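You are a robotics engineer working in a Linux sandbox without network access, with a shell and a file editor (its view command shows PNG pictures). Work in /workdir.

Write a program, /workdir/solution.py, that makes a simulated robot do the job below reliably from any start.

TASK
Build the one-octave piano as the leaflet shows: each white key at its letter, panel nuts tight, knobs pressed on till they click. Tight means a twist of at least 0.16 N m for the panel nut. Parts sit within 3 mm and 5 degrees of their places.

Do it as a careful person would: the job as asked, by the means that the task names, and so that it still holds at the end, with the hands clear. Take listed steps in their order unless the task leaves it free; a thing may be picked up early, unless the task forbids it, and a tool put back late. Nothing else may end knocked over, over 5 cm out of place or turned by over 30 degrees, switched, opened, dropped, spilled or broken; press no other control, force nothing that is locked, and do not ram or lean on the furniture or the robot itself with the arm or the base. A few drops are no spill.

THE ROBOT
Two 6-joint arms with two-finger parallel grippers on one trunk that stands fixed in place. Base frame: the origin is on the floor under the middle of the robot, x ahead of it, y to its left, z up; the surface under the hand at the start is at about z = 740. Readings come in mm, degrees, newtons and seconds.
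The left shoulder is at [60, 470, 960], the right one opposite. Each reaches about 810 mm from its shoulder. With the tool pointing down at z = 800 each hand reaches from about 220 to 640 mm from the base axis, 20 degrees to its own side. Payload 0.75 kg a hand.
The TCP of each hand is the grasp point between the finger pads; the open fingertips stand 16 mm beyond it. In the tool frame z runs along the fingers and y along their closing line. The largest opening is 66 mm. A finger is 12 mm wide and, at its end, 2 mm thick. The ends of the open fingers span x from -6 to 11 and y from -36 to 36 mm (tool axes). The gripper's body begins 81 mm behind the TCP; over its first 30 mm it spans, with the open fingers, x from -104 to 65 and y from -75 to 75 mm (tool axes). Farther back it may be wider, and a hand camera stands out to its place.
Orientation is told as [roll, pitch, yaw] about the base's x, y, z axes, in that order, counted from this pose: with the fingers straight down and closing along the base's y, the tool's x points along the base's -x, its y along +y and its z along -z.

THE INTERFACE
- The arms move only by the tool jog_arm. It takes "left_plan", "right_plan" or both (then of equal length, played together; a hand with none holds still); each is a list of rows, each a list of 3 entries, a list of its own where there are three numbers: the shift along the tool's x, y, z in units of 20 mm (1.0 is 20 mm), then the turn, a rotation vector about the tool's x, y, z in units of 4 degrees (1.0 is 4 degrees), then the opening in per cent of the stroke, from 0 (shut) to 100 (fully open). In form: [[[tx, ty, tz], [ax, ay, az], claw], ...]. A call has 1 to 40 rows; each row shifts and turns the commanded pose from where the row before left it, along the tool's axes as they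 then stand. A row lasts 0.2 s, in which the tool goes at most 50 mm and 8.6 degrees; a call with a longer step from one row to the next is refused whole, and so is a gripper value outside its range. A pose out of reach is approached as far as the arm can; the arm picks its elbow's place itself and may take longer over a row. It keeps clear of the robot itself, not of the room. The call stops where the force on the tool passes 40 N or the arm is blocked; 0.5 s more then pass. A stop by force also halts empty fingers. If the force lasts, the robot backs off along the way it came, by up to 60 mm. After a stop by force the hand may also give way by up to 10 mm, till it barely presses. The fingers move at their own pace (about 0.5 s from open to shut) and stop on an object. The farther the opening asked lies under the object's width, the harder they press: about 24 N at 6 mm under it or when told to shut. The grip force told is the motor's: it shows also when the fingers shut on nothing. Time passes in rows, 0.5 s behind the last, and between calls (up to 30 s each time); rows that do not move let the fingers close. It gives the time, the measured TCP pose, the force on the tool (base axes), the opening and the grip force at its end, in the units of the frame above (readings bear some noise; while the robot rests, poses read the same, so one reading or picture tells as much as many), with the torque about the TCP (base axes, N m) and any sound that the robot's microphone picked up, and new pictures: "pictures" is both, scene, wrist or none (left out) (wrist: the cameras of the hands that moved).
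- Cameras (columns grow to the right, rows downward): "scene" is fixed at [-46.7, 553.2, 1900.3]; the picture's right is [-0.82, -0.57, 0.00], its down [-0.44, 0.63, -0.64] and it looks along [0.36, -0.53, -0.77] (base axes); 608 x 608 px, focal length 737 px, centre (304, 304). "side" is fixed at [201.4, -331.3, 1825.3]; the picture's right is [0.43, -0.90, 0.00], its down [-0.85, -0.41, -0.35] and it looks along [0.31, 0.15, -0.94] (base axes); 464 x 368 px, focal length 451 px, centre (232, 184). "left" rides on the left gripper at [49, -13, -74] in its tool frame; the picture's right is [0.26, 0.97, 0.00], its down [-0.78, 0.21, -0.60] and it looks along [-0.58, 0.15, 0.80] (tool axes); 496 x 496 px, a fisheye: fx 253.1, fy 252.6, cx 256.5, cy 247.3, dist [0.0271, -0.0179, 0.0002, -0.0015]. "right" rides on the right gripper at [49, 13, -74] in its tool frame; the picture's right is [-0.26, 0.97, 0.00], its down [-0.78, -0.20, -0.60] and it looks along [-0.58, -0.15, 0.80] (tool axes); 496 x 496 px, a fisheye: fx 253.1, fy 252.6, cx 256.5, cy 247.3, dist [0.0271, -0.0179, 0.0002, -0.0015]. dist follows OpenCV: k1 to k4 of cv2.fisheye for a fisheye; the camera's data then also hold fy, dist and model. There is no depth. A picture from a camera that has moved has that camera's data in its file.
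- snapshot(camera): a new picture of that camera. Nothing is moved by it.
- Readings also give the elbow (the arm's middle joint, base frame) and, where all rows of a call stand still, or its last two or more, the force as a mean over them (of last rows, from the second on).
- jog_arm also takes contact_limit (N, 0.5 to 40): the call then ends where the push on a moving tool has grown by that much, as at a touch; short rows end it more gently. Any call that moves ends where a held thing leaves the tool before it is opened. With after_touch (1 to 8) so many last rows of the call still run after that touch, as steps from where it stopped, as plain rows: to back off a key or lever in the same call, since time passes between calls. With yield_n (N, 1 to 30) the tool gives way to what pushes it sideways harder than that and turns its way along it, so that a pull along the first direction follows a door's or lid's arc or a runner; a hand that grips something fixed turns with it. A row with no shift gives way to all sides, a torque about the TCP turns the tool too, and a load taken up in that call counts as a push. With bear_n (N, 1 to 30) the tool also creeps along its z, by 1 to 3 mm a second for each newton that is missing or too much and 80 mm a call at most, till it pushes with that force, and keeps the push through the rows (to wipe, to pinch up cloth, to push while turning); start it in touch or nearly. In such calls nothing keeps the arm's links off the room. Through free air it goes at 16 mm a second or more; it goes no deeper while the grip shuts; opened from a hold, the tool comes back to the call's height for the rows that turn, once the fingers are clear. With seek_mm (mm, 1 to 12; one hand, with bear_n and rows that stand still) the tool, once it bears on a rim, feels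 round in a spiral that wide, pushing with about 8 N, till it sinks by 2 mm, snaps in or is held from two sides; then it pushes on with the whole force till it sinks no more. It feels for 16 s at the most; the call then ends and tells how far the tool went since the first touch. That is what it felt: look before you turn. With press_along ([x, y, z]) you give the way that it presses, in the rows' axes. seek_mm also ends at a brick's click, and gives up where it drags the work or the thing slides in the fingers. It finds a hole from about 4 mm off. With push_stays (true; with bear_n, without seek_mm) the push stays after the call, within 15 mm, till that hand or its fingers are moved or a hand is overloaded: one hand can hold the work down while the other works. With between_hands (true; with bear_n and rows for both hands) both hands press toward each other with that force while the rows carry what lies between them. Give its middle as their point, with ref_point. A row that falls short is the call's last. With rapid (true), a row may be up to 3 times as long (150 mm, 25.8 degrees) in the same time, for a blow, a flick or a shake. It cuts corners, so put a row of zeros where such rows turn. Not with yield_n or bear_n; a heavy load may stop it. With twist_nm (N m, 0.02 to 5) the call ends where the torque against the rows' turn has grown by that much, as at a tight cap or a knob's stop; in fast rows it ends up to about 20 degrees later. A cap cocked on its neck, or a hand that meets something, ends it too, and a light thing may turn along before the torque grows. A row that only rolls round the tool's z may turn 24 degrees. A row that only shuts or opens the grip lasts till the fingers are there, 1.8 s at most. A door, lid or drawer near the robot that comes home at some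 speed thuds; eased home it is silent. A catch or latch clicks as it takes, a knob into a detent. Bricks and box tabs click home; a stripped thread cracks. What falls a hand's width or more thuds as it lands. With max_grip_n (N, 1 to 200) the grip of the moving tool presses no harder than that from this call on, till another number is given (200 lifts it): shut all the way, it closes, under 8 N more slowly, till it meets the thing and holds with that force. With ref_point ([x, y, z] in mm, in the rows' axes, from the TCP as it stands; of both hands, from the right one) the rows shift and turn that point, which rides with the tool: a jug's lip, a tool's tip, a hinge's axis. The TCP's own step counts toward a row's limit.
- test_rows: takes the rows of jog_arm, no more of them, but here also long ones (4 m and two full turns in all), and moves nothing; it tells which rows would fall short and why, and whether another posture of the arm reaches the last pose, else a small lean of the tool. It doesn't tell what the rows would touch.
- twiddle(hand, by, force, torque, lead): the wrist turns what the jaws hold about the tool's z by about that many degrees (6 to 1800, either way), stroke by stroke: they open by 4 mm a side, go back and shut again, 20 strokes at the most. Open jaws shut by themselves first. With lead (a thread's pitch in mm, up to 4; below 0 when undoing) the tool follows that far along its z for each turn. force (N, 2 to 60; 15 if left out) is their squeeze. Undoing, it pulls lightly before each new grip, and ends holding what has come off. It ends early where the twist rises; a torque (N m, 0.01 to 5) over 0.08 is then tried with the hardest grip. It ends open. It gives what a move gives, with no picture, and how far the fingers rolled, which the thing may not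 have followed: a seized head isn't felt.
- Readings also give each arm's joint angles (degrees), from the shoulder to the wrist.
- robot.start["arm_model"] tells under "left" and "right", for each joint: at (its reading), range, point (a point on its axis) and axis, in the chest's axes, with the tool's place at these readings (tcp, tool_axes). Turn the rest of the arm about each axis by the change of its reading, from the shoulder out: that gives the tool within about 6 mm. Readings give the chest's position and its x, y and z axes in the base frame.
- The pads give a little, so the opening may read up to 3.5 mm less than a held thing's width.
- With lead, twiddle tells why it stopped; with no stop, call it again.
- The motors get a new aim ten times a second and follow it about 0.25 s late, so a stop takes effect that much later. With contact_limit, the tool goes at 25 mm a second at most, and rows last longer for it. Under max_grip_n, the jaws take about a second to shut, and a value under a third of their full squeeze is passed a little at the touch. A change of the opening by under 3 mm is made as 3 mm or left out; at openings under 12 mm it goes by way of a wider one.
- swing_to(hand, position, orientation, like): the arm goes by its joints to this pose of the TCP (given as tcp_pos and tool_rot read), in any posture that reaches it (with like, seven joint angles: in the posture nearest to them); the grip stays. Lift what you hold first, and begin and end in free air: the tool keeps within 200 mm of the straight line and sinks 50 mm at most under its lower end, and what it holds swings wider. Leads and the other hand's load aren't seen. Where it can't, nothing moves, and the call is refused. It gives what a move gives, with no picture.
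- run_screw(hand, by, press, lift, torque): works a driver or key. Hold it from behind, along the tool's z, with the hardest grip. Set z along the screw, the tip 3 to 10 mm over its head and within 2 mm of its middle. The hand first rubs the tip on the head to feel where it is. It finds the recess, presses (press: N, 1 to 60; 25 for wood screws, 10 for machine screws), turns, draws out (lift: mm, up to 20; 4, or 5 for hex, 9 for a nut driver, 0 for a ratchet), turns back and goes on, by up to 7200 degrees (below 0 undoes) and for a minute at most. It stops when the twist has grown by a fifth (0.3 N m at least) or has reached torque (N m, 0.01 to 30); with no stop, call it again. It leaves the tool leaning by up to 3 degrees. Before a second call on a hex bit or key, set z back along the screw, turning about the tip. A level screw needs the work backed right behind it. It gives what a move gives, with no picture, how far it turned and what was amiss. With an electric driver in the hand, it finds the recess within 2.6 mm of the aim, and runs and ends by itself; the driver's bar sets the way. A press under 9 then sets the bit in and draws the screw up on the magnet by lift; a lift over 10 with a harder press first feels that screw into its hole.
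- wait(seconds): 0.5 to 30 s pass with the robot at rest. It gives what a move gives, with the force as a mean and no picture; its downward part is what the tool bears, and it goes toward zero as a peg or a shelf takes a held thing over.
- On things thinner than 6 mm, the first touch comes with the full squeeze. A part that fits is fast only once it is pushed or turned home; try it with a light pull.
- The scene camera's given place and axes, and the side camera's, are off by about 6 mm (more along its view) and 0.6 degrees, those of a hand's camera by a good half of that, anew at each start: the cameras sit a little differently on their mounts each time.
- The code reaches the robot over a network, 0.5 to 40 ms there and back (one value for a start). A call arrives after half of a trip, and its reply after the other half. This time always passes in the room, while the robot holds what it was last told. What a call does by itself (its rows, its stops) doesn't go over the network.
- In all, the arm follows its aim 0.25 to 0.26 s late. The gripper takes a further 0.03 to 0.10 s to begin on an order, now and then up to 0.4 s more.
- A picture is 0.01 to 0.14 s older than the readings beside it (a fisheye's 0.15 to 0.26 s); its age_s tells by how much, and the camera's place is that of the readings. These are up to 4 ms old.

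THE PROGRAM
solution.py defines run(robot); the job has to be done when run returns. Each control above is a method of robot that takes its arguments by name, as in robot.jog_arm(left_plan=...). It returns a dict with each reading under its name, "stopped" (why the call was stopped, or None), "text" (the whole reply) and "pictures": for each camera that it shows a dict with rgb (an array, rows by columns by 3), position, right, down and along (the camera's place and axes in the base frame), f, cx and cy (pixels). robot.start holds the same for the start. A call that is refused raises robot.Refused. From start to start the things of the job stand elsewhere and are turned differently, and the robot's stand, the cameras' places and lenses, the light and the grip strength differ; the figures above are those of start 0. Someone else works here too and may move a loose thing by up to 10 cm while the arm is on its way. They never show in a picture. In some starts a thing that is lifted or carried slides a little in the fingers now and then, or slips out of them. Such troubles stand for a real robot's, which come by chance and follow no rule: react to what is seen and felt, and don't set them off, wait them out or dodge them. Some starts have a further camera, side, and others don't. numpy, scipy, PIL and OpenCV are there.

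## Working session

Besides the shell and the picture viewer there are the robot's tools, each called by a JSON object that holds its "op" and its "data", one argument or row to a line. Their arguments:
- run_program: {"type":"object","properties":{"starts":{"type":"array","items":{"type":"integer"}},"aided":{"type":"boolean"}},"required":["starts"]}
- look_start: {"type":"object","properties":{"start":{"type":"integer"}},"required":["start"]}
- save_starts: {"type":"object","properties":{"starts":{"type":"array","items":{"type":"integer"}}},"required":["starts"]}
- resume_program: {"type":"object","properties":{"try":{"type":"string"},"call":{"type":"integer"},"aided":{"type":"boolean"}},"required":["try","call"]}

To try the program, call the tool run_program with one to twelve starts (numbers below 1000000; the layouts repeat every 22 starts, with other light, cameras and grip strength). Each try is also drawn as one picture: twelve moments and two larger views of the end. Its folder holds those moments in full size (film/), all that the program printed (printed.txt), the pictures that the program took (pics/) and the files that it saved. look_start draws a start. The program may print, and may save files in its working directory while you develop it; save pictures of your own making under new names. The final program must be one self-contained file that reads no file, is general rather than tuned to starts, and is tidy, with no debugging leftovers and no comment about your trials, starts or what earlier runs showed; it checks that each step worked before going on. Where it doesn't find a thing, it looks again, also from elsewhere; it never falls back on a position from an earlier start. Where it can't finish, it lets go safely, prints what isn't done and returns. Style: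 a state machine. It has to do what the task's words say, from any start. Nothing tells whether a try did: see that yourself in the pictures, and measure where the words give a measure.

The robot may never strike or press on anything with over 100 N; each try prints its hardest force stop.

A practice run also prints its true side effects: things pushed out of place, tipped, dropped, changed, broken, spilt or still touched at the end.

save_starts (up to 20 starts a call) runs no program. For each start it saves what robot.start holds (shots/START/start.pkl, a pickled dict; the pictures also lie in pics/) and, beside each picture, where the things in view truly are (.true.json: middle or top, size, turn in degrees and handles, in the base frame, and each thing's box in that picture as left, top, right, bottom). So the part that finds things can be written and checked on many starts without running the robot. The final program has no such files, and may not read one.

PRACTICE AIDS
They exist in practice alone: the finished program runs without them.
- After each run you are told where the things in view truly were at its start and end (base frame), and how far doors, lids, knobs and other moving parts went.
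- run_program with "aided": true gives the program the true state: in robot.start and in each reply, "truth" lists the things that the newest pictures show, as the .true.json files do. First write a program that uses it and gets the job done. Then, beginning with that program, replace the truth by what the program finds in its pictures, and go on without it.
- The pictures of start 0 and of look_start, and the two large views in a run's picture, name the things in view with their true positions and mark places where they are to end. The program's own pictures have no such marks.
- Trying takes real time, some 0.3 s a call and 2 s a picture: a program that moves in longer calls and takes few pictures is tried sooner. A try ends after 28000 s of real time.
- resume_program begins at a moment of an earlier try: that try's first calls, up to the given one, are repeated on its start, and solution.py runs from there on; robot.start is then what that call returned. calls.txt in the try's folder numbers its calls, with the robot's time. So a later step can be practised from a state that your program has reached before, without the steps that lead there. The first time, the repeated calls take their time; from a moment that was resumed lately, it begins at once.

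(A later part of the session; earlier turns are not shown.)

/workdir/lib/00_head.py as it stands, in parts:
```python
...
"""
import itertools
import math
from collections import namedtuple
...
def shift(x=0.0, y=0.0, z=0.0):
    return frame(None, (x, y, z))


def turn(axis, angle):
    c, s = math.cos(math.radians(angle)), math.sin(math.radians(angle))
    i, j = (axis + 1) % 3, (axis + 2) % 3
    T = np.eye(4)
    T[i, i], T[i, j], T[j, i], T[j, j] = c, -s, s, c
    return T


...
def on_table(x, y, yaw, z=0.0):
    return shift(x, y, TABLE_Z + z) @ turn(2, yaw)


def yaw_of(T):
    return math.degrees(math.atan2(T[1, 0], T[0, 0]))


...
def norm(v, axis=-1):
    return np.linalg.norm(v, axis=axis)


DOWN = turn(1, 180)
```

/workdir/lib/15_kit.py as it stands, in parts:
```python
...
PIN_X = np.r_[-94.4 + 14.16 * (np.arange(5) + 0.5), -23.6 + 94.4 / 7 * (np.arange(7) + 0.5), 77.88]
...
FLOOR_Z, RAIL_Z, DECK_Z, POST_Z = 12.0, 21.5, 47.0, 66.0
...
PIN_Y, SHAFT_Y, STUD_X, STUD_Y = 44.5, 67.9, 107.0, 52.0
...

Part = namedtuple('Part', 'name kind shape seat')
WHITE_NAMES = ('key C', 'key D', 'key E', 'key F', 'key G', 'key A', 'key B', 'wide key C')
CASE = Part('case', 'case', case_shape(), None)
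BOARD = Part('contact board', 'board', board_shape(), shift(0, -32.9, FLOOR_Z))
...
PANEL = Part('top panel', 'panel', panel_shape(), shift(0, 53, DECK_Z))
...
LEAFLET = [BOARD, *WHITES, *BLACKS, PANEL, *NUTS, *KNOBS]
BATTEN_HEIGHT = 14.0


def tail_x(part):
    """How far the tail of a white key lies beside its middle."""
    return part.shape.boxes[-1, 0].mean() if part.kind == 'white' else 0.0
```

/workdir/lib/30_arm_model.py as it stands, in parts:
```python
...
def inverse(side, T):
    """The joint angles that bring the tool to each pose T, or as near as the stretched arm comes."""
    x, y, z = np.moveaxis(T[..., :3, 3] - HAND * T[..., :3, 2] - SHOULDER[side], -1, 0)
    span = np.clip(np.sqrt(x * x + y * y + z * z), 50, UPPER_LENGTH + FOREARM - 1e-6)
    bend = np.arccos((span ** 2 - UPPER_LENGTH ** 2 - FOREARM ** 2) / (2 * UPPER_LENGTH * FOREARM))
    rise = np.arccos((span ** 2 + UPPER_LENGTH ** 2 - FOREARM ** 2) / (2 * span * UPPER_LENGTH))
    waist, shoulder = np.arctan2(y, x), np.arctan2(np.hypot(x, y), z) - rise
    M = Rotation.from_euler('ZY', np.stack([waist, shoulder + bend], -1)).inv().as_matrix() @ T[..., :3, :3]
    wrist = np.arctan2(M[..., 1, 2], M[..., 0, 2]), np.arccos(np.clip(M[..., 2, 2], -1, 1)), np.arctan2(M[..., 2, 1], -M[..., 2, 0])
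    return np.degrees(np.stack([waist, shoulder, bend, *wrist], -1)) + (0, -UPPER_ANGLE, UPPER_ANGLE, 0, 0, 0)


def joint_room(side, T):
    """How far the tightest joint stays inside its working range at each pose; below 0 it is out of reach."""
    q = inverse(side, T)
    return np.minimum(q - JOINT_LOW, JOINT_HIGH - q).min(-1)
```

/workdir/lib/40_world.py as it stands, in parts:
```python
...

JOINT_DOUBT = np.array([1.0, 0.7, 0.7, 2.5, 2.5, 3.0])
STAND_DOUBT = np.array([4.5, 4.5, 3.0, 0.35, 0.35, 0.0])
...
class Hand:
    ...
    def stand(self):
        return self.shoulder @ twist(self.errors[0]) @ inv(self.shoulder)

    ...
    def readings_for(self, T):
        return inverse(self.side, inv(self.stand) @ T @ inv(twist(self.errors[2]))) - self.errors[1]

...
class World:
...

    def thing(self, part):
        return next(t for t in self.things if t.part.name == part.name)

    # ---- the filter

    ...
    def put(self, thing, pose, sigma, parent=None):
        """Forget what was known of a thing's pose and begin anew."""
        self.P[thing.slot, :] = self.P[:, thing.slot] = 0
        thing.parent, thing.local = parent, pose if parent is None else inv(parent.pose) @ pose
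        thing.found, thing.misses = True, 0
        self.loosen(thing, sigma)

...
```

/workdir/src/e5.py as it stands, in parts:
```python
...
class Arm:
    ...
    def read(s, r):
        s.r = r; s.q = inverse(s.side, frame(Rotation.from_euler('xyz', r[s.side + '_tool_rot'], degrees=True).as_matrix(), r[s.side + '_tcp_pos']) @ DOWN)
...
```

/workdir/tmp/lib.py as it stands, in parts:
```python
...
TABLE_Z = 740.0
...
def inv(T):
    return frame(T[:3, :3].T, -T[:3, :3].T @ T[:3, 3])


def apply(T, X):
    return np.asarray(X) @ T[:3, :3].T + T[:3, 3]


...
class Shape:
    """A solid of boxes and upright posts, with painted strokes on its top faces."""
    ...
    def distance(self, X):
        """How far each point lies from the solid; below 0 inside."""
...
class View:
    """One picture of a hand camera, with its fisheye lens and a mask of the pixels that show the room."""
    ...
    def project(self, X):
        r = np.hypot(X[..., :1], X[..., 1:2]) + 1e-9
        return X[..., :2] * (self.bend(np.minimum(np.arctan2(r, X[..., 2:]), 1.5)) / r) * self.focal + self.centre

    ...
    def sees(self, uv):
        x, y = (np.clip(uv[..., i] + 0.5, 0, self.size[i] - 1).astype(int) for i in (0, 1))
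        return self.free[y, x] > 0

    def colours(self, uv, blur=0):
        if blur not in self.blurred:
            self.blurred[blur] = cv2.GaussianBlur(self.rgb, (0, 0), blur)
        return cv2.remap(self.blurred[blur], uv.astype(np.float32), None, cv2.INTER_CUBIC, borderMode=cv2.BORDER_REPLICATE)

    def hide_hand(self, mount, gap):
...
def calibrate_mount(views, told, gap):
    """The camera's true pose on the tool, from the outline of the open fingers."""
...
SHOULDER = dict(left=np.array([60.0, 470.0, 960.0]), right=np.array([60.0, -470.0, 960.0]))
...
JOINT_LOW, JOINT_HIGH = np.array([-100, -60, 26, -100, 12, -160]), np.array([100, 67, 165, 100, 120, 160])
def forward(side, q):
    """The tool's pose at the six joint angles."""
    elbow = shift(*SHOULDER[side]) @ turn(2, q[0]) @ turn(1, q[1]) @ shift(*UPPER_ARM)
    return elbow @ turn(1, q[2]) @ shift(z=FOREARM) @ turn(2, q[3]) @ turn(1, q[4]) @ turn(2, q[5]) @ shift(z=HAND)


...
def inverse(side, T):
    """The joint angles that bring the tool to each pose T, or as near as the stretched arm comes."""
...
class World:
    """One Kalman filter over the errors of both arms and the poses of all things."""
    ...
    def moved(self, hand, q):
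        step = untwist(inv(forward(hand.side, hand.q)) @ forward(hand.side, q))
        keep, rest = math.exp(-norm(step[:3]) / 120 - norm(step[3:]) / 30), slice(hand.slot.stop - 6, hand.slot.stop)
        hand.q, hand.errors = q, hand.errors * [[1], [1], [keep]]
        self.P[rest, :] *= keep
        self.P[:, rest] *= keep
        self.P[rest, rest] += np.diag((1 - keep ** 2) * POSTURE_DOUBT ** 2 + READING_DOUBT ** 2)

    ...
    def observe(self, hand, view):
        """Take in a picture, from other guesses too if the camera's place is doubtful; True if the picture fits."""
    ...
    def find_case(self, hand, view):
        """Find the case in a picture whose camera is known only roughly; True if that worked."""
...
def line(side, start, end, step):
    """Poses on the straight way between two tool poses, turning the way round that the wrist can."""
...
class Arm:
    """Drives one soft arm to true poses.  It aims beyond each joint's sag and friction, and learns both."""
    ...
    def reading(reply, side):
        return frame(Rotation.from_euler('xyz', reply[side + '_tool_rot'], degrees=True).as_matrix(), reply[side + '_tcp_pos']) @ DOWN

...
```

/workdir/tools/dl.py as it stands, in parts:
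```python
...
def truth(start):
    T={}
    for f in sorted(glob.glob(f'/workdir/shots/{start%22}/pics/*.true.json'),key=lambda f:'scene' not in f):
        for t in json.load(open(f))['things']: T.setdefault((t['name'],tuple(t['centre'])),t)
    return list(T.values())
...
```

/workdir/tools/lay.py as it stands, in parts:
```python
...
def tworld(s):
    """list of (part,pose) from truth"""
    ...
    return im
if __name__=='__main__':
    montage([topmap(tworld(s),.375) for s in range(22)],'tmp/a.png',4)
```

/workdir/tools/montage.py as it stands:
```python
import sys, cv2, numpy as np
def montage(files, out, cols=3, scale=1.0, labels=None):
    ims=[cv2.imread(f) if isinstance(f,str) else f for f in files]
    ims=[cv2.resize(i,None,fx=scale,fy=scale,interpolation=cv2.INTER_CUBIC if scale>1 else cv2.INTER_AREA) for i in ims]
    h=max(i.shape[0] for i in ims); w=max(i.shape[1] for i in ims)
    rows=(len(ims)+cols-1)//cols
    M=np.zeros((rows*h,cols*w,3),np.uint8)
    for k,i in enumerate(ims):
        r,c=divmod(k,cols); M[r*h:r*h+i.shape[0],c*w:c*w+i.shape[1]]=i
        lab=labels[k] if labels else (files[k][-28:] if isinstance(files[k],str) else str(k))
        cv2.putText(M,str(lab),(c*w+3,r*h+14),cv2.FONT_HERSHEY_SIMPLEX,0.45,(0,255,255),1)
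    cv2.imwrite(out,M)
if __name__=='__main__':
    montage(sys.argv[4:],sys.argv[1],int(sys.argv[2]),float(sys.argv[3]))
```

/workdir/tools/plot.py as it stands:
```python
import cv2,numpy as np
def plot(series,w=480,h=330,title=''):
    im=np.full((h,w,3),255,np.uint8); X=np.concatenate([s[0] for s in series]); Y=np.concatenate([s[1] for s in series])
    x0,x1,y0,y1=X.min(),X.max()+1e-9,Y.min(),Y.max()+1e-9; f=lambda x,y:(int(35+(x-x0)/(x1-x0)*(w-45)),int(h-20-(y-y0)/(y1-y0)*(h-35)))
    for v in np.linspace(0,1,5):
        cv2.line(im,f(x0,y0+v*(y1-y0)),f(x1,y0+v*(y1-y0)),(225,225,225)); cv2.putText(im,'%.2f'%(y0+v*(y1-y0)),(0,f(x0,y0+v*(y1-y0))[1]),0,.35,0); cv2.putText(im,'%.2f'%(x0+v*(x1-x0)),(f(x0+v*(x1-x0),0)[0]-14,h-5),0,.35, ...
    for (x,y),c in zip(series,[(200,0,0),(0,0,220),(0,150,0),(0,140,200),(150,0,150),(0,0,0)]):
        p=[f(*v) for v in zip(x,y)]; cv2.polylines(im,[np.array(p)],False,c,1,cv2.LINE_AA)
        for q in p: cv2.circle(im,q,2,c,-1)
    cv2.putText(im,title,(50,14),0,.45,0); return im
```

View /workdir/tmp/a.png

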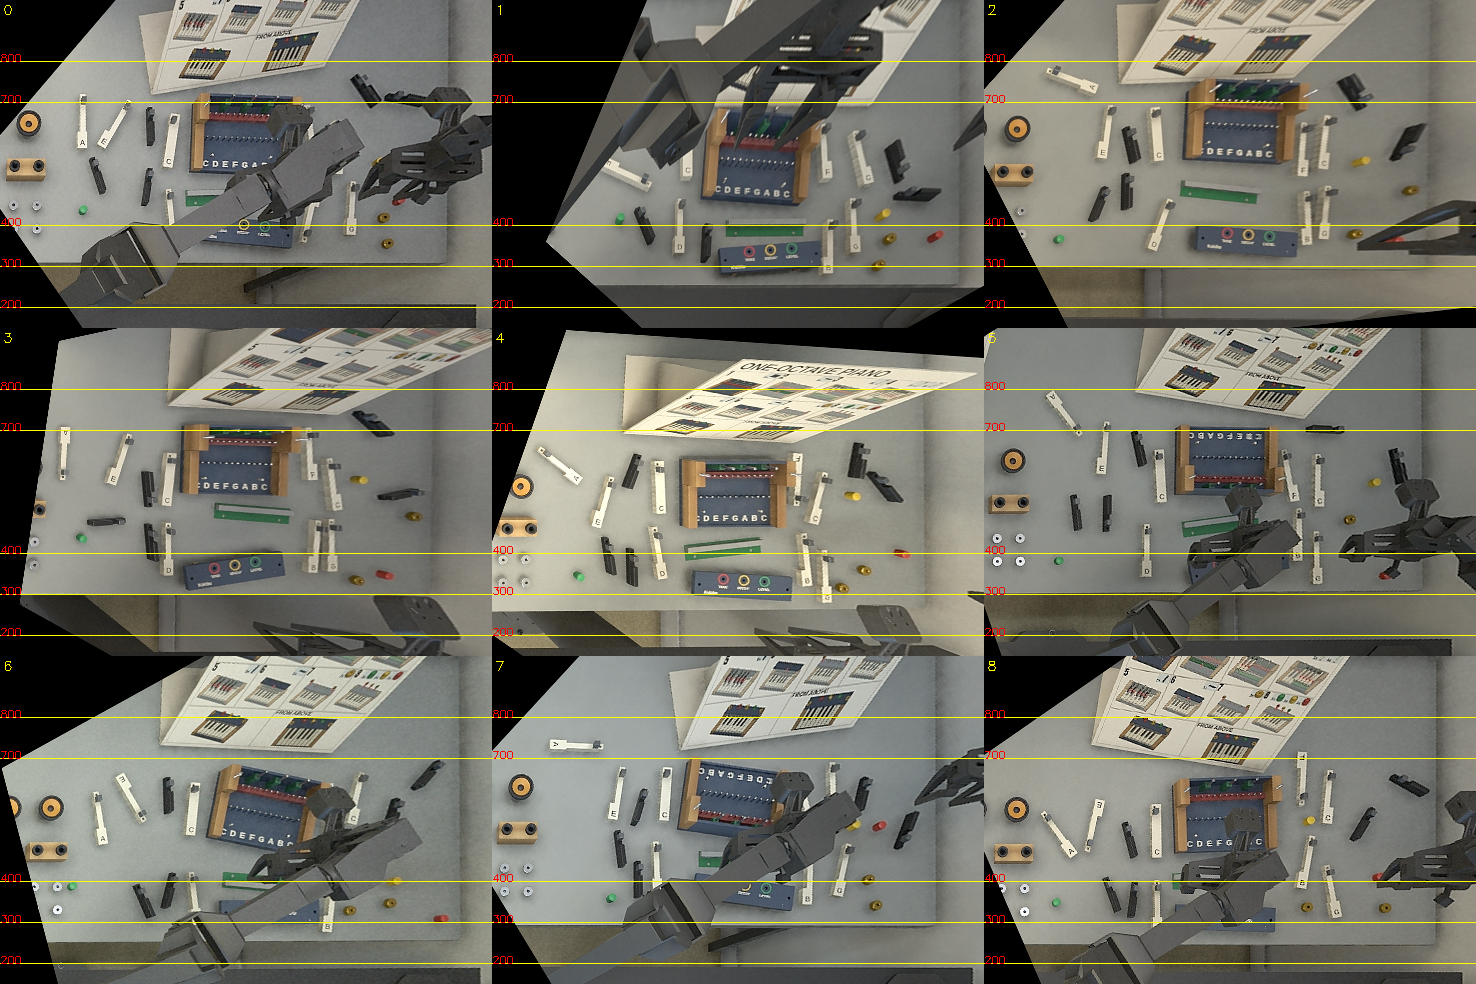

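```bash
cd /workdir; python - <<'E'
exec(open('tools/dl.py').read())
g=lambda f:cv2.resize((255*(cv2.imread(f)/255)**.7).astype(np.uint8),(400,400))
a=sorted(glob.glob('runs/009_start12/pics/0*_right.png')); b=sorted(glob.glob('runs/009_start1/pics/0*_right.png'))
montage([g(b[4]),g(a[4]),g(a[5]),g('shots/3/pics/000_scene.png'),g('shots/8/pics/000_scene.png'),g('shots/20/pics/000_scene.png')],'tmp/b.png',3)
E
```

```text
(no output)
```

View /workdir/tmp/b.png

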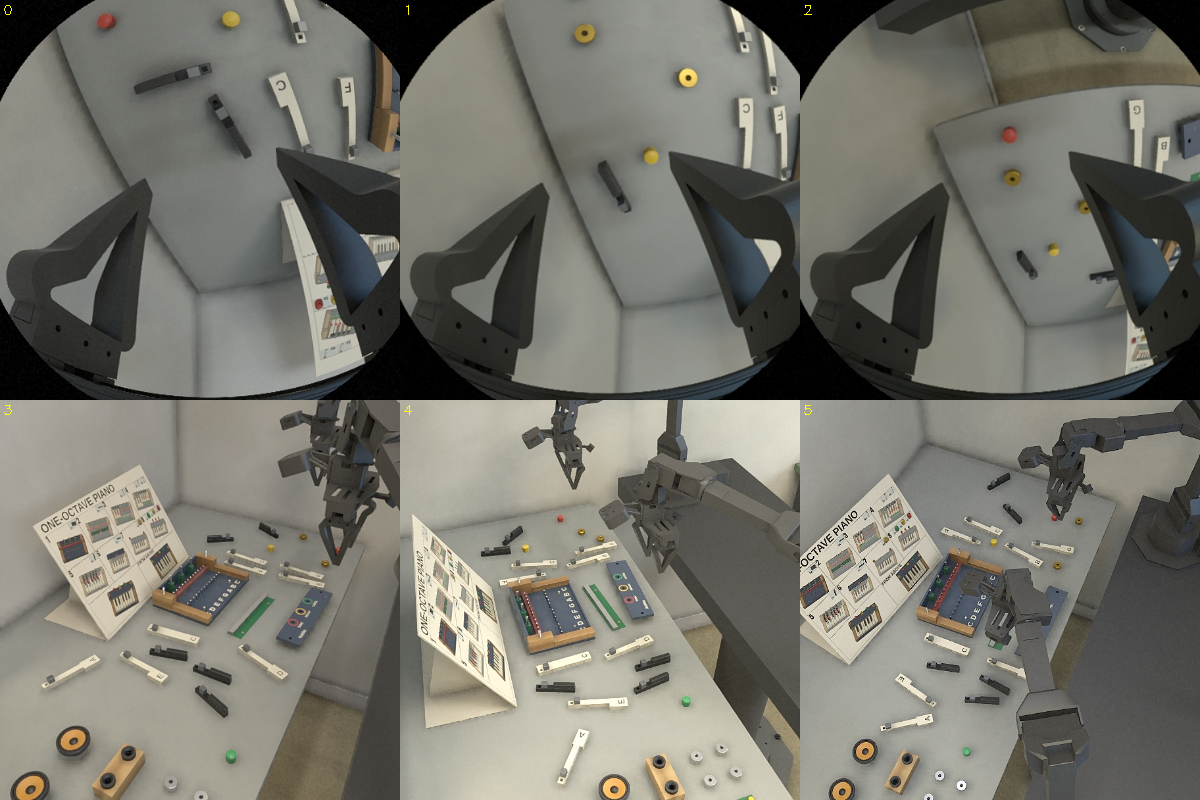

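```bash
cd /workdir; cat > tools/w1.py <<'E'
exec(open('/workdir/tools/dl.py').read())
from plot import plot
ims=[]
for s in (1,2,4,7,12,17):
    st,log=pickle.load(open(f'runs/009_start{s}/log.pkl','rb'))
    world=World({sd:inverse(sd,Arm.reading(st,sd)) for sd in SHOULDER})
    L=[l for l in log if l[0]=='right']; V=[View(l[3]) for l in L]; h=world.hands['right']
    h.mount=calibrate_mount(V,inv(forward('right',L[0][1]))@V[0].told,L[0][2]); ser=[]
    for k,(l,v) in enumerate(zip(L,V)):
        v.hide_hand(h.mount,l[2]); world.moved(h,l[1])
        ok=world.observe(h,v) if world.case.found else world.find_case(h,v)
        if k in (2,3,4,5):
            y=np.arange(-800,-480,2.); x=np.arange(330,750,5.)
            uv=v.project(apply(inv(h.camera),np.stack(np.broadcast_arrays(x[:,None],y,TABLE_Z),-1)))
            b=np.log(v.colours(uv,0.6).mean(2)+5); b[~v.sees(uv)]=np.nan
            d=b[:,8:-8]*2-b[:,16:]-b[:,:-16]
            pr=np.nan_to_num(np.nanmedian(d,0)); ser.append((y[8:-8],pr)); print(s,k,y[8:-8][pr.argmin()],round(pr.min(),2),end=' | ')
    print(min(t['centre'][1] for t in truth(s)))
    ims.append(plot(ser,480,250,str(s)))
montage(ims,'tmp/a.png',3)
E
python tools/w1.py 2>&1 | grep -v Warn | grep -v nanmed
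```

```text
1 2 -688.0 -0.68 | 1 3 -686.0 -1.32 | 1 4 -686.0 -0.81 | 1 5 -688.0 -0.64 | -565.0
2 2 -642.0 -0.75 | 2 3 -642.0 -1.7 | 2 4 -644.0 -1.15 | 2 5 -644.0 -0.72 | -550.0
4 2 -646.0 -0.8 | 4 3 -644.0 -1.69 | 4 4 -648.0 -1.15 | 4 5 -646.0 -0.68 | -545.0
7 2 -698.0 -0.64 | 7 3 -696.0 -1.22 | 7 4 -698.0 -0.86 | 7 5 -696.0 -0.68 | -569.0
12 2 -636.0 -0.74 | 12 3 -634.0 -1.42 | 12 4 -636.0 -1.21 | 12 5 -636.0 -0.68 | -565.0
17 2 -642.0 -0.83 | 17 3 -642.0 -1.68 | 17 4 -644.0 -1.13 | 17 5 -642.0 -0.73 | -543.0
```

View /workdir/tmp/a.png

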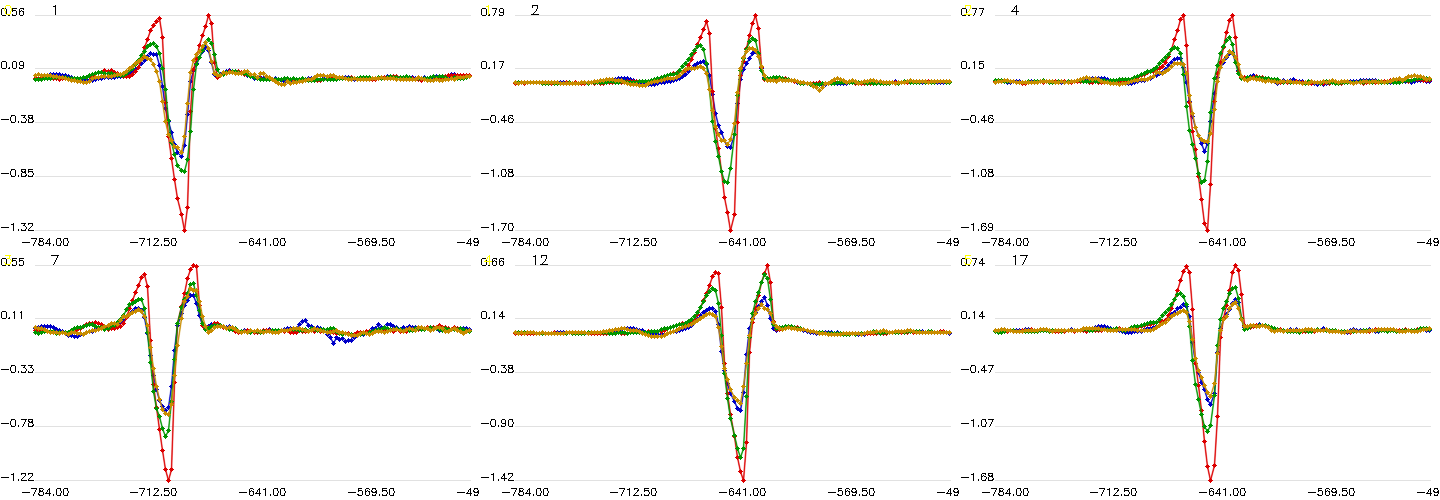

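```bash
cd /workdir; cat > lib/60_plan.py <<'E'
# ---------------------------------------------------------------- grips, ways and free room

TIP = np.array([3.7, 0.0, 16.0])
JOINT_MARGIN = np.array([5, 5, 7, 5, 5, 10])
EASY_REACH = 572.0
HOVER = 42.0
Grip = namedtuple('Grip', 'tool width cost final')
Leg = namedtuple('Leg', 'side grip opening spot')


def pinches(x, y, z, headings, width, cost, final=True, leans=range(-30, 46, 5)):
    """Grips with the fingertips at one place of a part, the camera toward each heading, at every lean toward it."""
    return [Grip(shift(x, y, z + 5 * abs(math.sin(math.radians(lean)))) @ turn(2, heading) @ turn(1, lean) @ turn(0, 180) @ shift(*-TIP),
                 width, cost + (lean / 16) ** 2, final and -26 < lean < 26)
            for heading in headings for lean in leans]


@functools.cache
def grips(part):
    found = []
    if part.kind == 'white':
        x, width = tail_x(part), float(np.ptp(part.shape.boxes[-3, 0]))
        for y, z, heading in itertools.product((-12, 3, 16, 27), (3, 7), (-90, 90)):
            found += pinches(x, y, z, [heading], width, ((y - 10) / 16) ** 2 + z / 4 + 2 * (heading > 0))
        found += pinches(0, -38, 3, (-90, 90), 22.6, 6, False) + pinches(x, 45.3, 14.5, (0, 180), 13, 6, False)
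    elif part.kind == 'black':
        for y, heading in itertools.product((-25, -12, 0), (-90, 90)):
            found += pinches(0, y, 14.5, [heading], 9.5, ((y - 8) / 16) ** 2 + 1.5 * (heading > 0))
        found += pinches(0, 24.9, 14.5, (0, 180), 13, 4, False) + pinches(0, 25, 14.5, (-90, 90), 10.6, 2, False)
    elif part.kind == 'board':
        for x in (-45, -30, -15, 0, 15, 30, 45):
            found += pinches(x, 8.9, 3, (0, 180), 12.4, (x / 22) ** 2)
    elif part.kind == 'panel':
        for x in (-25, 0, 25):
            found += pinches(x, 0, 1.2, (0, 180), 58, (x / 20) ** 2)
    elif part.kind == 'case':
        leans = (-20, -10, 0, 10, 20)
        for side in (-1, 1):
            for x in (25, 70):
                found += pinches(side * x, -79.9, 13.2, (0, 180), 4.2, 1, leans=leans) + pinches(side * x, 79, 36, (0, 180), 6, 0, leans=leans)
            for y, z in ((-68, 15), (-25, 15), (33, 37), (70, 37)):
                found += pinches(side * 107.5, y, z, (-90, 90), 21, 0, leans=leans)
    else:
        found = pinches(0, 0, 4, range(0, 360, 30), 2 * float(part.shape.hi[0]), 0, False)
        found = [g._replace(final=g.cost == 0) for g in found]
    return found


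@functools.cache
def hand_points(gap):
    """Points on the skin of the fingers, the camera and the gripper's body."""
    points = [(x, side * (gap / 2 + y), 16 - back) for back in (0, 3, 6, 9, 13, 18, 25, 35, 46) for side in (-1, 1)
              for x in np.linspace(-1.3 - 0.36 * back, 8.7 + 0.21 * back, 5) for y in (0, 1.8 + 0.42 * back)]
    points += itertools.product((-26, 0, 28), (-gap / 2 - 27, -gap / 2, gap / 2, gap / 2 + 27), (-45,))
    points += itertools.product((35, 65), (-30, 0, 30), (-66,))
    points += itertools.product(np.linspace(-104, 65, 7), np.linspace(-75, 75, 7), (-81,))
    points += itertools.product((-104, 65), (-75, 75), (-111,))
    return np.array(points)


def skin(shape):
    """Points on the edges of a shape."""
    return shape.edges[::3, :3]


def spread_out(poses, points):
    return points @ np.swapaxes(poses[:, :3, :3], 1, 2) + poses[:, None, :3, 3]


def raised(T, height):
    return shift(z=height) @ T


class Planner:
    """Chooses grips, ways and places that the arms reach and that touch nothing."""

    def __init__(self, world):
        self.world = world

    def clearance(self, X, without=(), up_to=20.0):
        """For each set of points, how far it stays from all known things."""
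        least = np.full(X.shape[:2], up_to)
        for shape, T in self.world.obstacles(without):
            local = (X - T[:3, 3]) @ T[:3, :3]
            near = ((local > shape.lo - up_to) & (local < shape.hi + up_to)).all(2)
            if near.any():
                least[near] = np.minimum(least[near], shape.distance(local[near]))
        return least.min(1)

    def strain(self, side, tools):
        """A cost for nearing the ends of the joints at these poses and above them; infinite beyond."""
        q = self.world.hands[side].readings_for(np.stack([tools, raised(tools, HOVER)]))
        room = (np.minimum(q - JOINT_LOW, JOINT_HIGH - q) - JOINT_MARGIN).min((0, 2))
        return np.where(room > 0, 2.5 * np.exp(-np.abs(room) / 8), np.inf)

    def rate(self, side, choices, pose, play, without=()):
        """The cost of having each grip, opened by play, on a part at this pose; infinite where it cannot be."""
        tools = pose @ np.array([g.tool for g in choices])
        cost = self.strain(side, tools)
        k = np.flatnonzero(np.isfinite(cost))
        if len(k):
            X = spread_out(tools[k], np.array([hand_points(min(choices[i].width + play, Arm.FULL_GAP)) for i in k]))
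            room = np.minimum(self.clearance(X, without, 6.0), 1.5 * (X[:, :, 2] - TABLE_Z + 2 * (X @ tools[k, :3, 2:3])[..., 0].clip(0, 0)).min(1))
            cost[k] += np.where(room > 0.2, 1.5 * np.exp(-np.abs(room) / 1.5), np.inf)
        return cost

    def pick_costs(self, side, thing, choices):
        """The cost of each grip on a thing where it lies, and the opening to come down with."""
        plays = np.array([12.0, 8.0, 5.0])
        costs = np.array([self.rate(side, choices, thing.pose, play) + (12 - play) / 4 for play in plays])
        return costs.min(0), np.array([g.width for g in choices]) + plays[costs.argmin(0)]

    def seat_costs(self, thing, choices):
        """The cost of each grip for fitting a part, and how high above its seat it has to be let go."""
        seat, drops = self.world.case.pose @ thing.part.seat, np.array([0.0, 3.0, 6.0])
        if thing.shape.round:
            return np.full(len(choices), self.rate('right', choices, seat, 8, [thing]).min()), np.zeros(len(choices))
        costs = np.array([self.rate('right', choices, raised(seat, drop), RELEASE, [thing]) + drop / 2 for drop in drops])
        return costs.min(0), drops[costs.argmin(0)]

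    def leg(self, thing):
        """The next move of a part: straight to its seat, or to a spot on the table from where it can go there."""
        finals = [g for g in grips(thing.part) if g.final]
        at_seat = self.seat_costs(thing, finals)[0] + [g.cost for g in finals]
        if not np.isfinite(at_seat).any():
            return None
        costs, openings = self.pick_costs('right', thing, finals)
        k = np.argmin(costs + at_seat)
        direct = Leg('right', finals[k], openings[k], None) if np.isfinite(costs[k] + at_seat[k]) else None
        if costs[k] + at_seat[k] < at_seat.min() + 6:
            return direct
        best = np.argsort(at_seat)[:12]
        cost, ferry = self.ferry(thing, [finals[i] for i in best], at_seat[best])
        return ferry if cost + 3 < costs[k] + at_seat[k] else direct

    def spots(self, thing):
        """Free places on the table, with a cost for a near neighbour."""
        yaws = [0] if thing.shape.round else range(0, 360, 20)
        poses = np.array([on_table(x, y, yaw) for x in range(290, 620, 25) for y in range(-500, 260, 25) for yaw in yaws])
        X = spread_out(poses, thing.shape.edges[::8, :3])
        on_top = X[:, :, 0].min(1) > self.world.front
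        room = self.clearance(X[on_top], [thing], 25.0)
        return poses[on_top][room > 9], (25 - room[room > 9]) / 8

    def ferry(self, thing, finals, at_seat):
        """The cheapest way to a spot where one of these grips can be had: its cost and its leg."""
        spots, crowded = self.spots(thing)
        after = np.array([self.strain('right', spots @ g.tool) + cost for g, cost in zip(finals, at_seat)]).min(0)
        after = np.where(np.isfinite(after), after, 30 + norm(spots[:, :2, 3] - SHOULDER['right'][:2]) / 20) + crowded
        after += norm(spots[:, :2, 3] - thing.pose[:2, 3]) / 300
        choices, options = grips(thing.part), []
        for side in SHOULDER:
            costs, openings = self.pick_costs(side, thing, choices)
            costs += [g.cost for g in choices]
            for k in np.argsort(costs)[:min(10, np.isfinite(costs).sum())]:
                total = costs[k] / 2 + self.strain(side, spots @ choices[k].tool) + after
                options += [(total[i], Leg(side, choices[k], openings[k], spots[i])) for i in np.argsort(total)[:10]]
        best = np.inf, None
        for cost, leg in sorted(options, key=lambda o: o[0])[:40]:
            cost += self.rate(leg.side, [leg.grip], leg.spot, 10, [thing])[0]
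            best = min(best, (cost, leg), key=lambda o: o[0])
        return best

    def stretch(self, case_poses, parts):
        """How far the farthest of these seats lies from the right shoulder."""
        seats = spread_out(case_poses, np.array([part.seat[:3, 3] for part in parts]))
        return norm(seats[..., :2] - self.world.hands['right'].stand[:2, 3] - SHOULDER['right'][:2]).max(1)

    def pull(self, parts):
        """A pull that brings the seats nearer: the grip, its opening and the case's poses on the way; None if there is no room."""
        case, choices = self.world.case, grips(CASE)
        costs, openings = self.pick_costs('right', case, choices)
        costs += [g.cost for g in choices]
        places = {tuple(apply(choices[k].tool, TIP)[:2].round()): k for k in np.argsort(-costs) if np.isfinite(costs[k])}
        rim, inside = np.vstack([CASE.shape.edges[::3, :3] * (1, 1, 0) + (0, 0, z) for z in (1, 18)]), [case, *self.world.seated()]
        rim = rim[(np.abs(rim[:, :2]) > CASE.shape.hi[:2] - 1).any(1)]
        margin = min(9.0, self.clearance(apply(case.pose, rim)[None], inside)[0] - 0.5)
        toward = math.degrees(math.atan2(*(SHOULDER['right'] - case.pose[:3, 3])[1::-1]))
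        best = max(self.stretch(case.pose[None], parts)[0], EASY_REACH) - 6, None
        for (place, k), heading in itertools.product(places.items(), toward + np.arange(-75, 76, 15)):
            poses = self.slide(case.pose, np.array(place), heading)
            turned = np.abs([yaw_of(inv(self.world.case_at_first) @ T) for T in poses])
            free = (self.clearance(spread_out(poses, rim), inside, 10.0) > margin) & np.isfinite(self.strain('right', poses @ choices[k].tool))
            cost = np.maximum(self.stretch(poses, parts), EASY_REACH) + 0.6 * np.arange(len(poses)) + 0.3 * turned + 2 * costs[k]
            cost[~np.logical_and.accumulate(free & (turned < 22))] = np.inf
            if cost[2:].min() < best[0]:
                best = cost[2:].min(), (choices[k], openings[k], poses[:cost[2:].argmin() + 3])
        return best[1]

    @staticmethod
    def slide(pose, place, heading, step=6.0, gyration=150.0):
        """The poses of the case while one place of it is pulled along a straight line."""
        poses, way = [], step * turn(2, heading)[:3, 0]
        for _ in range(28):
            v = way @ pose[:3, :3]
            angle = math.degrees((place[0] * v[1] - place[1] * v[0]) / (gyration ** 2 + place @ place))
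            pose = shift(*way) @ pose @ shift(*place) @ turn(2, angle) @ shift(*-place)
            poses.append(pose)
        return np.array(poses)

    def within_reach(self, side, tool):
        """The pose, drawn toward the shoulder if the arm is too short for it."""
        inward = np.r_[(SHOULDER[side] - tool[:3, 3])[:2], 0]
        poses = np.array([shift(*(d * inward / norm(inward))) @ tool for d in range(0, 120, 2)])
        return poses[np.argmax(self.world.hands[side].readings_for(poses)[:, 2] > JOINT_LOW[2] + 1)]

    def way(self, side, goal, gap, held=None):
        """Goals for going up, across at the lowest safe height, and down to a pose."""
        start, points = self.world.hands[side].pose, hand_points(gap)
        if held:
            points = np.vstack([points, apply(held.local, skin(held.shape))])
        lowest = [apply(T, points)[:, 2].min() - TABLE_Z for T in (start, goal)]
        for height in range(40, 150, 8):
            ends = [self.within_reach(side, raised(T, max(0, height - low))) for T, low in zip((start, goal), lowest)]
            X = spread_out(np.array([ends[0], *line(side, *ends, 10)]), points)
            if self.clearance(X[:, X[..., 2].min(0) < TABLE_Z + 90], [held, *self.world.walls]).min() > 12 and X[..., 2].min() > TABLE_Z + 33:
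                break
        return [*ends, goal]


E
python - <<'E'
import re
p='/workdir/lib/00_head.py'; s=open(p).read(); s=s.replace('import itertools\n','import enum\nimport functools\nimport itertools\n'); open(p,'w').write(s)
p='/workdir/lib/60_plan.py'; s=open(p).read()
s=s.replace("1.5 * (X[:, :, 2] - TABLE_Z + 2 * (X @ tools[k, :3, 2:3])[..., 0].clip(0, 0)).min(1))","1.5 * (X[..., 2].min(1) - TABLE_Z))")
s=s.replace("HOVER = 42.0\n","HOVER, RELEASE = 42.0, 4.0\n")
open(p,'w').write(s)
p='/workdir/lib/15_kit.py'; s=open(p).read()
s=s.replace("Part = namedtuple('Part', 'name kind shape seat')\n",'''class Part:
    """A piece of the kit and its seat in the case."""

    def __init__(self, name, kind, shape, seat):
        self.name, self.kind, self.shape, self.seat = name, kind, shape, seat


''')
s=s.replace("BATTEN_HEIGHT = 14.0\n",'''BATTEN_HEIGHT = 14.0
BATTENS = Shape([(x - 10, x + 10, -38, 38, -BATTEN_HEIGHT, 0, 'wood') for x in (-70, 70)])
PINS = Shape([], [(x, y, 1.7, FLOOR_Z, top, 'steel') for x in PIN_X for y, top in ((-6.5, 28.5), (PIN_Y, 34))])
WALL = Shape([(-500, 500, -200, 0, 0, 500, 'white')], pitch=500)
LEAFLET_STAND = Shape([(0.45 * z, 250, -270, 270, z, z + 40, 'white') for z in range(40, 280, 40)], pitch=500)
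''')
open(p,'w').write(s)
p='/workdir/lib/40_world.py'; s=open(p).read()
s=s.replace("JOINT_DOUBT = np.array([1.0,","JOINT_DOUBT = np.array([0.6,")
s=s.replace('''
    def thing(self, part):
        return next(t for t in self.things if t.part.name == part.name)
''','''        self.fixtures, self.front, self.case_at_first = {}, None, None

    def thing(self, part):
        return next(t for t in self.things if t.part is part)

    def seated(self):
        return [t for t in self.things if t.found and t.parent is self.case]

    def obstacles(self, without=()):
        """Shapes and poses of all that a hand must not touch."""
        things = [t for t in self.things if t.found and t not in without]
        pins = [(PINS, self.case.pose)] if self.case in things else []
        return [(t.shape, t.pose) for t in things] + pins + [f for f in self.fixtures.items() if f[0] not in without]

    def note_fixtures(self):
        """Where the parts first lay tells where the table reaches and where battens and leaflet stand."""
        panel, case = self.thing(PANEL), self.case.pose
        if self.case_at_first is None:
            self.case_at_first = case
            self.fixtures[LEAFLET_STAND] = on_table(case[0, 3] + CASE.shape.hi[1] + 35, case[1, 3], 0)
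        if panel.found and BATTENS not in self.fixtures:
            self.fixtures[BATTENS] = panel.pose
        if not self.seated():
            self.front = min(apply(t.pose, t.shape.edges[:, :3])[:, 0].min() for t in self.things if t.found) + 5
''')
open(p,'w').write(s)
p='/workdir/lib/60_plan.py'; s=open(p).read()
s=s.replace("[held, *self.world.walls]","[held, WALL, LEAFLET_STAND]"); open(p,'w').write(s)
E
cat > tools/p1.py <<'E'
exec(open('/workdir/tools/lay.py').read().split("if __name__")[0])
WALLS={1:-686,2:-642,4:-644,7:-696,12:-634,17:-642}
def make(s):
    w=World({sd:inverse(sd,shift(300,SHOULDER[sd][1]*.9,1000)@DOWN) for sd in SHOULDER})
    for part,T in tworld(s): w.put(w.thing(part),T,[.1]*6)
    ymin=min(t.pose[1,3] for t in w.things if t.found)
    w.fixtures[WALL]=on_table(500,WALLS.get(s,min(-620,ymin-65)),0); w.note_fixtures(); return w
def lean(g): return round(math.degrees(math.asin(np.clip(g.tool[2,0],-1,1))))
def sim(s):
    w=make(s); P=Planner(w); todo=[p for p in LEAFLET]; out=[]; ims=[]; t0=time.process_time(); pulls=0
    while todo:
        part=todo[0]; t=w.thing(part)
        if not t.found:
            if part.shape.round: out.append('%.0f'%P.stretch(w.case.pose[None],[part])[0])
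            else: out.append(part.name+' absent')
            todo.pop(0); continue
        need=todo if part is PANEL else [part]
        if P.stretch(w.case.pose[None],need)[0]>EASY_REACH+(50 if part is BOARD else 12) and pulls<8:
            r=P.pull(todo)
            if r:
                g,o,poses=r; pulls+=1; w.case.local=poses[-1]; out.append('PULL(%.0f,%.0f|%d mm, yaw %.0f)'%(*apply(g.tool,TIP)[:2],6*len(poses),yaw_of(inv(w.case_at_first)@w.case.pose))); continue
        for n in range(4):
            leg=P.leg(t)
            if leg is None: out.append('**NO '+part.name); break
            out.append('%s:%s%d%s'%(part.name.split()[-1],leg.side[0],-lean(leg.grip),'' if leg.spot is None else '>(%.0f,%.0f)'%tuple(leg.spot[:2,3])))
            if leg.spot is None: break
            t.local=leg.spot
        t.parent,t.local=w.case,part.seat; todo.pop(0)
    print(s,'%.0fs'%(time.process_time()-t0),' '.join(out),'moved %.0f'%norm(w.case.pose[:2,3]-w.case_at_first[:2,3]),flush=True)
for s in map(int,sys.argv[1:]): sim(s)
E
python tools/p1.py 0 1 3 12
```

```text
Traceback (most recent call last):
  File "/workdir/tools/p1.py", line 30, in <module>
    for s in map(int,sys.argv[1:]): sim(s)
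                                    ~~~^^^
  File "/workdir/tools/p1.py", line 23, in sim
    leg=P.leg(t)
  File "/workdir/tmp/lib.py", line 1206, in leg
    at_seat = self.seat_costs(thing, finals)[0] + [g.cost for g in finals]
              ~~~~~~~~~~~~~~~^^^^^^^^^^^^^^^
  File "/workdir/tmp/lib.py", line 1200, in seat_costs
    costs = np.array([self.rate('right', choices, raised(seat, drop), RELEASE, [thing]) + drop / 2 for drop in drops])
                      ~~~~~~~~~^^^^^^^^^^^^^^^^^^^^^^^^^^^^^^^^^^^^^^^^^^^^^^^^^^^^^^^^
  File "/workdir/tmp/lib.py", line 1181, in rate
    cost = self.strain(side, tools)
  File "/workdir/tmp/lib.py", line 1174, in strain
    q = self.world.hands[side].readings_for(np.stack([tools, raised(tools, HOVER)]))
  File "/workdir/tmp/lib.py", line 703, in readings_for
    return inverse(self.side, inv(self.stand) @ T @ inv(twist(self.errors[2]))) - self.errors[1]
           ~~~~~~~^^^^^^^^^^^^^^^^^^^^^^^^^^^^^^^^^^^^^^^^^^^^^^^^^^^^^^^^^^^^^
  File "/workdir/tmp/lib.py", line 661, in inverse
    M = Rotation.from_euler('ZY', np.stack([waist, shoulder + bend], -1)).inv().as_matrix() @ T[..., :3, :3]
        ~~~~~~~~~~~~~~~~~~~^^^^^^^^^^^^^^^^^^^^^^^^^^^^^^^^^^^^^^^^^^^^^^
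  File "scipy/spatial/transform/_rotation.pyx", line 1428, in scipy.spatial.transform._rotation.Rotation.from_euler
  File "scipy/spatial/transform/_rotation.pyx", line 541, in scipy.spatial.transform._rotation._format_angles
ValueError: Expected `angles` to be at most 2-dimensional with width equal to number of axes specified, got (2, 154, 2) for shape
```

```bash
cd /workdir; python - <<'E'
p='/workdir/lib/30_arm_model.py'; s=open(p).read()
a=s.index("    M = Rotation.from_euler('ZY'"); b=s.index("    return np.degrees(np.stack([waist")
s=s[:a]+'''    c, s, cp, sp = (f(angle)[..., None] for angle in (waist, shoulder + bend) for f in (np.cos, np.sin))
    out, across = c * T[..., 0, :3] + s * T[..., 1, :3], c * T[..., 1, :3] - s * T[..., 0, :3]
    down, along = cp * out - sp * T[..., 2, :3], sp * out + cp * T[..., 2, :3]
    wrist = np.arctan2(across[..., 2], down[..., 2]), np.arccos(np.clip(along[..., 2], -1, 1)), np.arctan2(along[..., 1], -along[..., 0])
'''+s[b:]
a=s.index("def joint_room"); s=s[:a]
open(p,'w').write(s)
E
python - <<'E'
exec(open('/workdir/tools/dl.py').read())
q=np.array([20,30,70,15,80,-100.]); print(inverse('right',forward('right',q)))
E
python tools/p1.py 0 1 3 12
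```

```text
[  20.   30.   70.   15.   80. -100.]
0 13s board:r15 PULL(25,-80|90 mm, yaw 1) PULL(108,33|18 mm, yaw -3) C:r10 D:r25 E:l20>(365,75) E:r20 F:r10 G:r0 A:l15>(365,75) A:r-10 B:r0 C:l-25>(365,75) C:r-15 PULL(108,33|132 mm, yaw -10) 1:l40>(440,-50) 1:r-5 2:l5>(365,50) 2:r15 3:r25 4:l5>(340,75) 4:r-15 5:r20>(515,-475) 5:r0 panel:r0 572 460 549 521 497 moved 190
1 9s board:r0 PULL(-25,-80|90 mm, yaw 11) C:r5 D:r10 E:l5>(315,50) E:r-5 F:r10 G:r-5 A:l-15>(340,0) A:r-5 B:r-5 C:r40>(515,-425) C:r0 **NO black key 1 2:r5 3:r-15 4:r25 5:r0 panel:r0 569 483 553 531 514 moved 79
3 13s PULL(25,-80|42 mm, yaw 2) board:r-15 PULL(-25,-80|102 mm, yaw 6) C:r10 D:l5>(365,50) D:r15 E:l25>(365,50) E:r-5 F:r10 G:r0 **NO key A B:r0 **NO wide key C 1:l35>(390,0) 1:r10 2:l5>(365,50) 2:r15 3:r-20>(515,-475) 3:r5 4:l-5>(365,25) 4:r10 5:r-25>(515,-500) 5:r0 PULL(108,33|138 mm, yaw -4) panel:r0 572 477 553 530 510 moved 199
12 17s PULL(25,79|42 mm, yaw 5) **NO contact board PULL(25,79|96 mm, yaw 12) C:r5>(490,-425) C:r0 D:l10>(340,50) D:r10 E:l35>(340,50) E:r10 F:r5>(515,-400) F:r0 G:r-15 A:l45>(390,0) A:r-15 B:r0>(440,-350) B:r-10 **NO wide key C **NO black key 1 2:l0>(315,25) 2:r5 3:r20>(540,-400) 3:r5 4:l10>(315,25) 4:r10 5:r-5>(465,-500) 5:r-10 panel:r0 440 533 442 463 488 moved 128
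```

```bash
cd /workdir; python - <<'E'
p='/workdir/tools/p1.py'; s=open(p).read()
s=s.replace("if leg is None: out.append('**NO '+part.name); break","""if leg is None:
                G=grips(part); d=[]
                for sd in SHOULDER:
                    tools=t.pose@np.array([g.tool for g in G]); d.append('%s reach %d rate %d dist %.0f'%(sd[0],np.isfinite(P.strain(sd,tools)).sum(),np.isfinite(P.pick_costs(sd,t,G)[0]).sum(),norm(t.pose[:2,3]-SHOULDER[sd][:2])))
                out.append('\\n   **NO %s (%.0f,%.0f,%.0f) seat %d %s\\n'%(part.name,*t.pose[:2,3],yaw_of(t.pose),np.isfinite(P.seat_costs(t,[g for g in G if g.final])[0]).sum(),d)); break""")
open(p,'w').write(s)
E
(python tools/p1.py 0 1 2 3 4 5 6 7 8 9 10 > tmp/o1.txt &  python tools/p1.py 11 12 13 14 15 16 17 18 19 20 21 > tmp/o2.txt; wait); cat tmp/o1.txt tmp/o2.txt | awk '/NO|absent/{ if ($0 ~ /NO/) print; } /^[0-9]/{print $1} /moved/{print "     ", $(NF-6),$(NF-5),$NF}'
```

```text
0
      572 460 190
1
   **NO black key 1 (633,68,-179) seat 55 ['l reach 0 rate 0 dist 700', 'r reach 0 rate 0 dist 786']
      569 483 79
2
   **NO key A (743,247,-30) seat 85 ['l reach 0 rate 0 dist 718', 'r reach 0 rate 0 dist 990']
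   **NO black key 1 (674,77,-65) seat 36 ['l reach 0 rate 0 dist 729', 'r reach 0 rate 0 dist 822']
      569 490 131
3
   **NO key A (744,245,-20) seat 120 ['l reach 0 rate 0 dist 720', 'r reach 0 rate 0 dist 989']
   **NO wide key C (616,39,-85) seat 52 ['l reach 0 rate 0 dist 703', 'r reach 0 rate 0 dist 754']
      572 477 199
4
   **NO wide key C (630,38,-79) seat 74 ['l reach 0 rate 0 dist 715', 'r reach 0 rate 0 dist 764']
      569 436 146
5
   **NO black key 1 (663,97,-89) seat 65 ['l reach 0 rate 0 dist 709', 'r reach 0 rate 0 dist 828']
      570 453 207
6
   **NO black key 3 (720,-464,-40) seat 37 ['l reach 0 rate 0 dist 1144', 'r reach 0 rate 0 dist 660']
      574 521 248
7
      572 450 137
8
      573 451 120
9
   **NO wide key C (614,11,-86) seat 36 ['l reach 0 rate 0 dist 719', 'r reach 0 rate 0 dist 734']
   **NO black key 1 (633,67,-77) seat 32 ['l reach 0 rate 0 dist 701', 'r reach 0 rate 0 dist 785']
   **NO black key 3 (686,-374,-59) seat 31 ['l reach 0 rate 0 dist 1051', 'r reach 36 rate 0 dist 633']
      572 543 74
10
      574 477 208
11
   **NO key C (570,-368,-89) seat 0 ['l reach 0 rate 0 dist 981', 'r reach 96 rate 96 dist 520']
      572 491 205
12
   **NO contact board (463,-135,-83) seat 0 ['l reach 0 rate 0 dist 727', 'r reach 168 rate 15 dist 524']
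   **NO wide key C (580,18,-87) seat 43 ['l reach 0 rate 0 dist 689', 'r reach 0 rate 0 dist 713']
   **NO black key 1 (648,70,-78) seat 33 ['l reach 0 rate 0 dist 711', 'r reach 0 rate 0 dist 798']
      440 533 128
13
   **NO wide key C (577,28,-69) seat 37 ['l reach 0 rate 0 dist 680', 'r reach 1 rate 0 dist 718']
      570 493 116
14
      571 495 134
15
   **NO wide key C (636,34,-91) seat 52 ['l reach 0 rate 0 dist 722', 'r reach 0 rate 0 dist 765']
      579 513 199
16
   **NO wide key C (567,-19,-96) seat 57 ['l reach 0 rate 0 dist 704', 'r reach 0 rate 0 dist 679']
   **NO black key 1 (602,41,-89) seat 63 ['l reach 0 rate 0 dist 691', 'r reach 0 rate 0 dist 745']
      578 469 110
17
   **NO contact board (455,-136,99) seat 0 ['l reach 2 rate 2 dist 723', 'r reach 190 rate 183 dist 517']
   **NO wide key C (624,44,-85) seat 48 ['l reach 0 rate 0 dist 707', 'r reach 0 rate 0 dist 763']
      422 537 139
18
   **NO contact board (456,-150,-91) seat 20 ['l reach 0 rate 0 dist 736', 'r reach 177 rate 0 dist 509']
   **NO key A (726,245,178) seat 109 ['l reach 0 rate 0 dist 703', 'r reach 0 rate 0 dist 977']
   **NO wide key C (610,30,-94) seat 48 ['l reach 0 rate 0 dist 704', 'r reach 0 rate 0 dist 743']
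      431 535 123
19
      570 455 180
20
      569 447 148
21
   **NO key A (705,118,108) seat 142 ['l reach 0 rate 0 dist 735', 'r reach 0 rate 0 dist 873']
      573 450 142
```

```bash
cd /workdir; python - <<'E'
exec(open('/workdir/tools/dl.py').read())
st=pickle.load(open('shots/0/start.pkl','rb'))
for j in st['arm_model']['right']['joints'] if isinstance(st['arm_model']['right'],dict) and 'joints' in st['arm_model']['right'] else st['arm_model']['right'].items(): print(j)
print(st['right_joint angles'], inverse('right',Arm.reading(st,'right')))
for l in (0,10,20,25,30,35,40,45,50):
    for r in np.arange(800,500,-2.):
        T=shift(60+r,-470,743)@turn(1,-l)@turn(0,180)@shift(*-TIP)
        q=inverse('right',T)
        if q[2]>27 and q[1]<67: print(l,r,q); break
E
```

```text
('at', [39.63, 3.53, 0.0, 95.12, 0.01, 82.2, 39.38])
('range', [[-175.0, 175.0], [-104.0, 70.0], [0.0, 0.0], [2.0, 178.0], [-175.0, 175.0], [-105.0, 126.0], [-175.0, 175.0]])
('point', [[60.0, -470.0, -48.0], [60.0, -470.0, 0.0], [60.0, -470.0, 0.0], [120.0, -420.3, 295.8], [272.3, -294.2, 265.7], [348.4, -231.2, 250.7], [347.2, -232.1, 145.9]])
('axis', [[0.0, 0.0, 1.0], [-0.6378, 0.7702, 0.0], [0.0, 0.0, 0.0], [-0.6378, 0.7702, 0.0], [0.7615, 0.6305, -0.1504], [-0.6378, 0.7702, 0.0002], [-0.0115, -0.0093, -0.9999]])
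('slides', [False, False, False, False, False, False, False])
('tcp', [346.2, -233.0, 50.9])
('tool_axes', [[-0.9999, -0.0034, 0.0108], [-0.0035, 1.0, -0.0092], [-0.0107, -0.0093, -0.9999]])
[39.6, 3.5, 0.0, 95.1, 0.0, 82.2, 39.4] [39.66  3.54 95.08 -0.   82.16 39.45]
0 596.0 [   0.     66.87   35.51   -0.     77.62 -180.  ]
10 632.0 [   0.     66.64   36.74   -0.     66.62 -180.  ]
20 666.0 [   0.     66.83   38.39   -0.     54.78 -180.  ]
25 680.0 [   0.     66.42   40.72   -0.     47.86 -180.  ]
30 694.0 [   0.     66.55   42.26   -0.     41.19 -180.  ]
35 706.0 [   0.     66.56   44.34   -0.     34.1  -180.  ]
40 716.0 [   0.     66.57   46.74   -0.     26.69 -180.  ]
45 724.0 [   0.     66.65   49.3    -0.     19.05 -180.  ]
50 730.0 [   0.     66.86   51.88   -0.     11.26 -180.  ]
```

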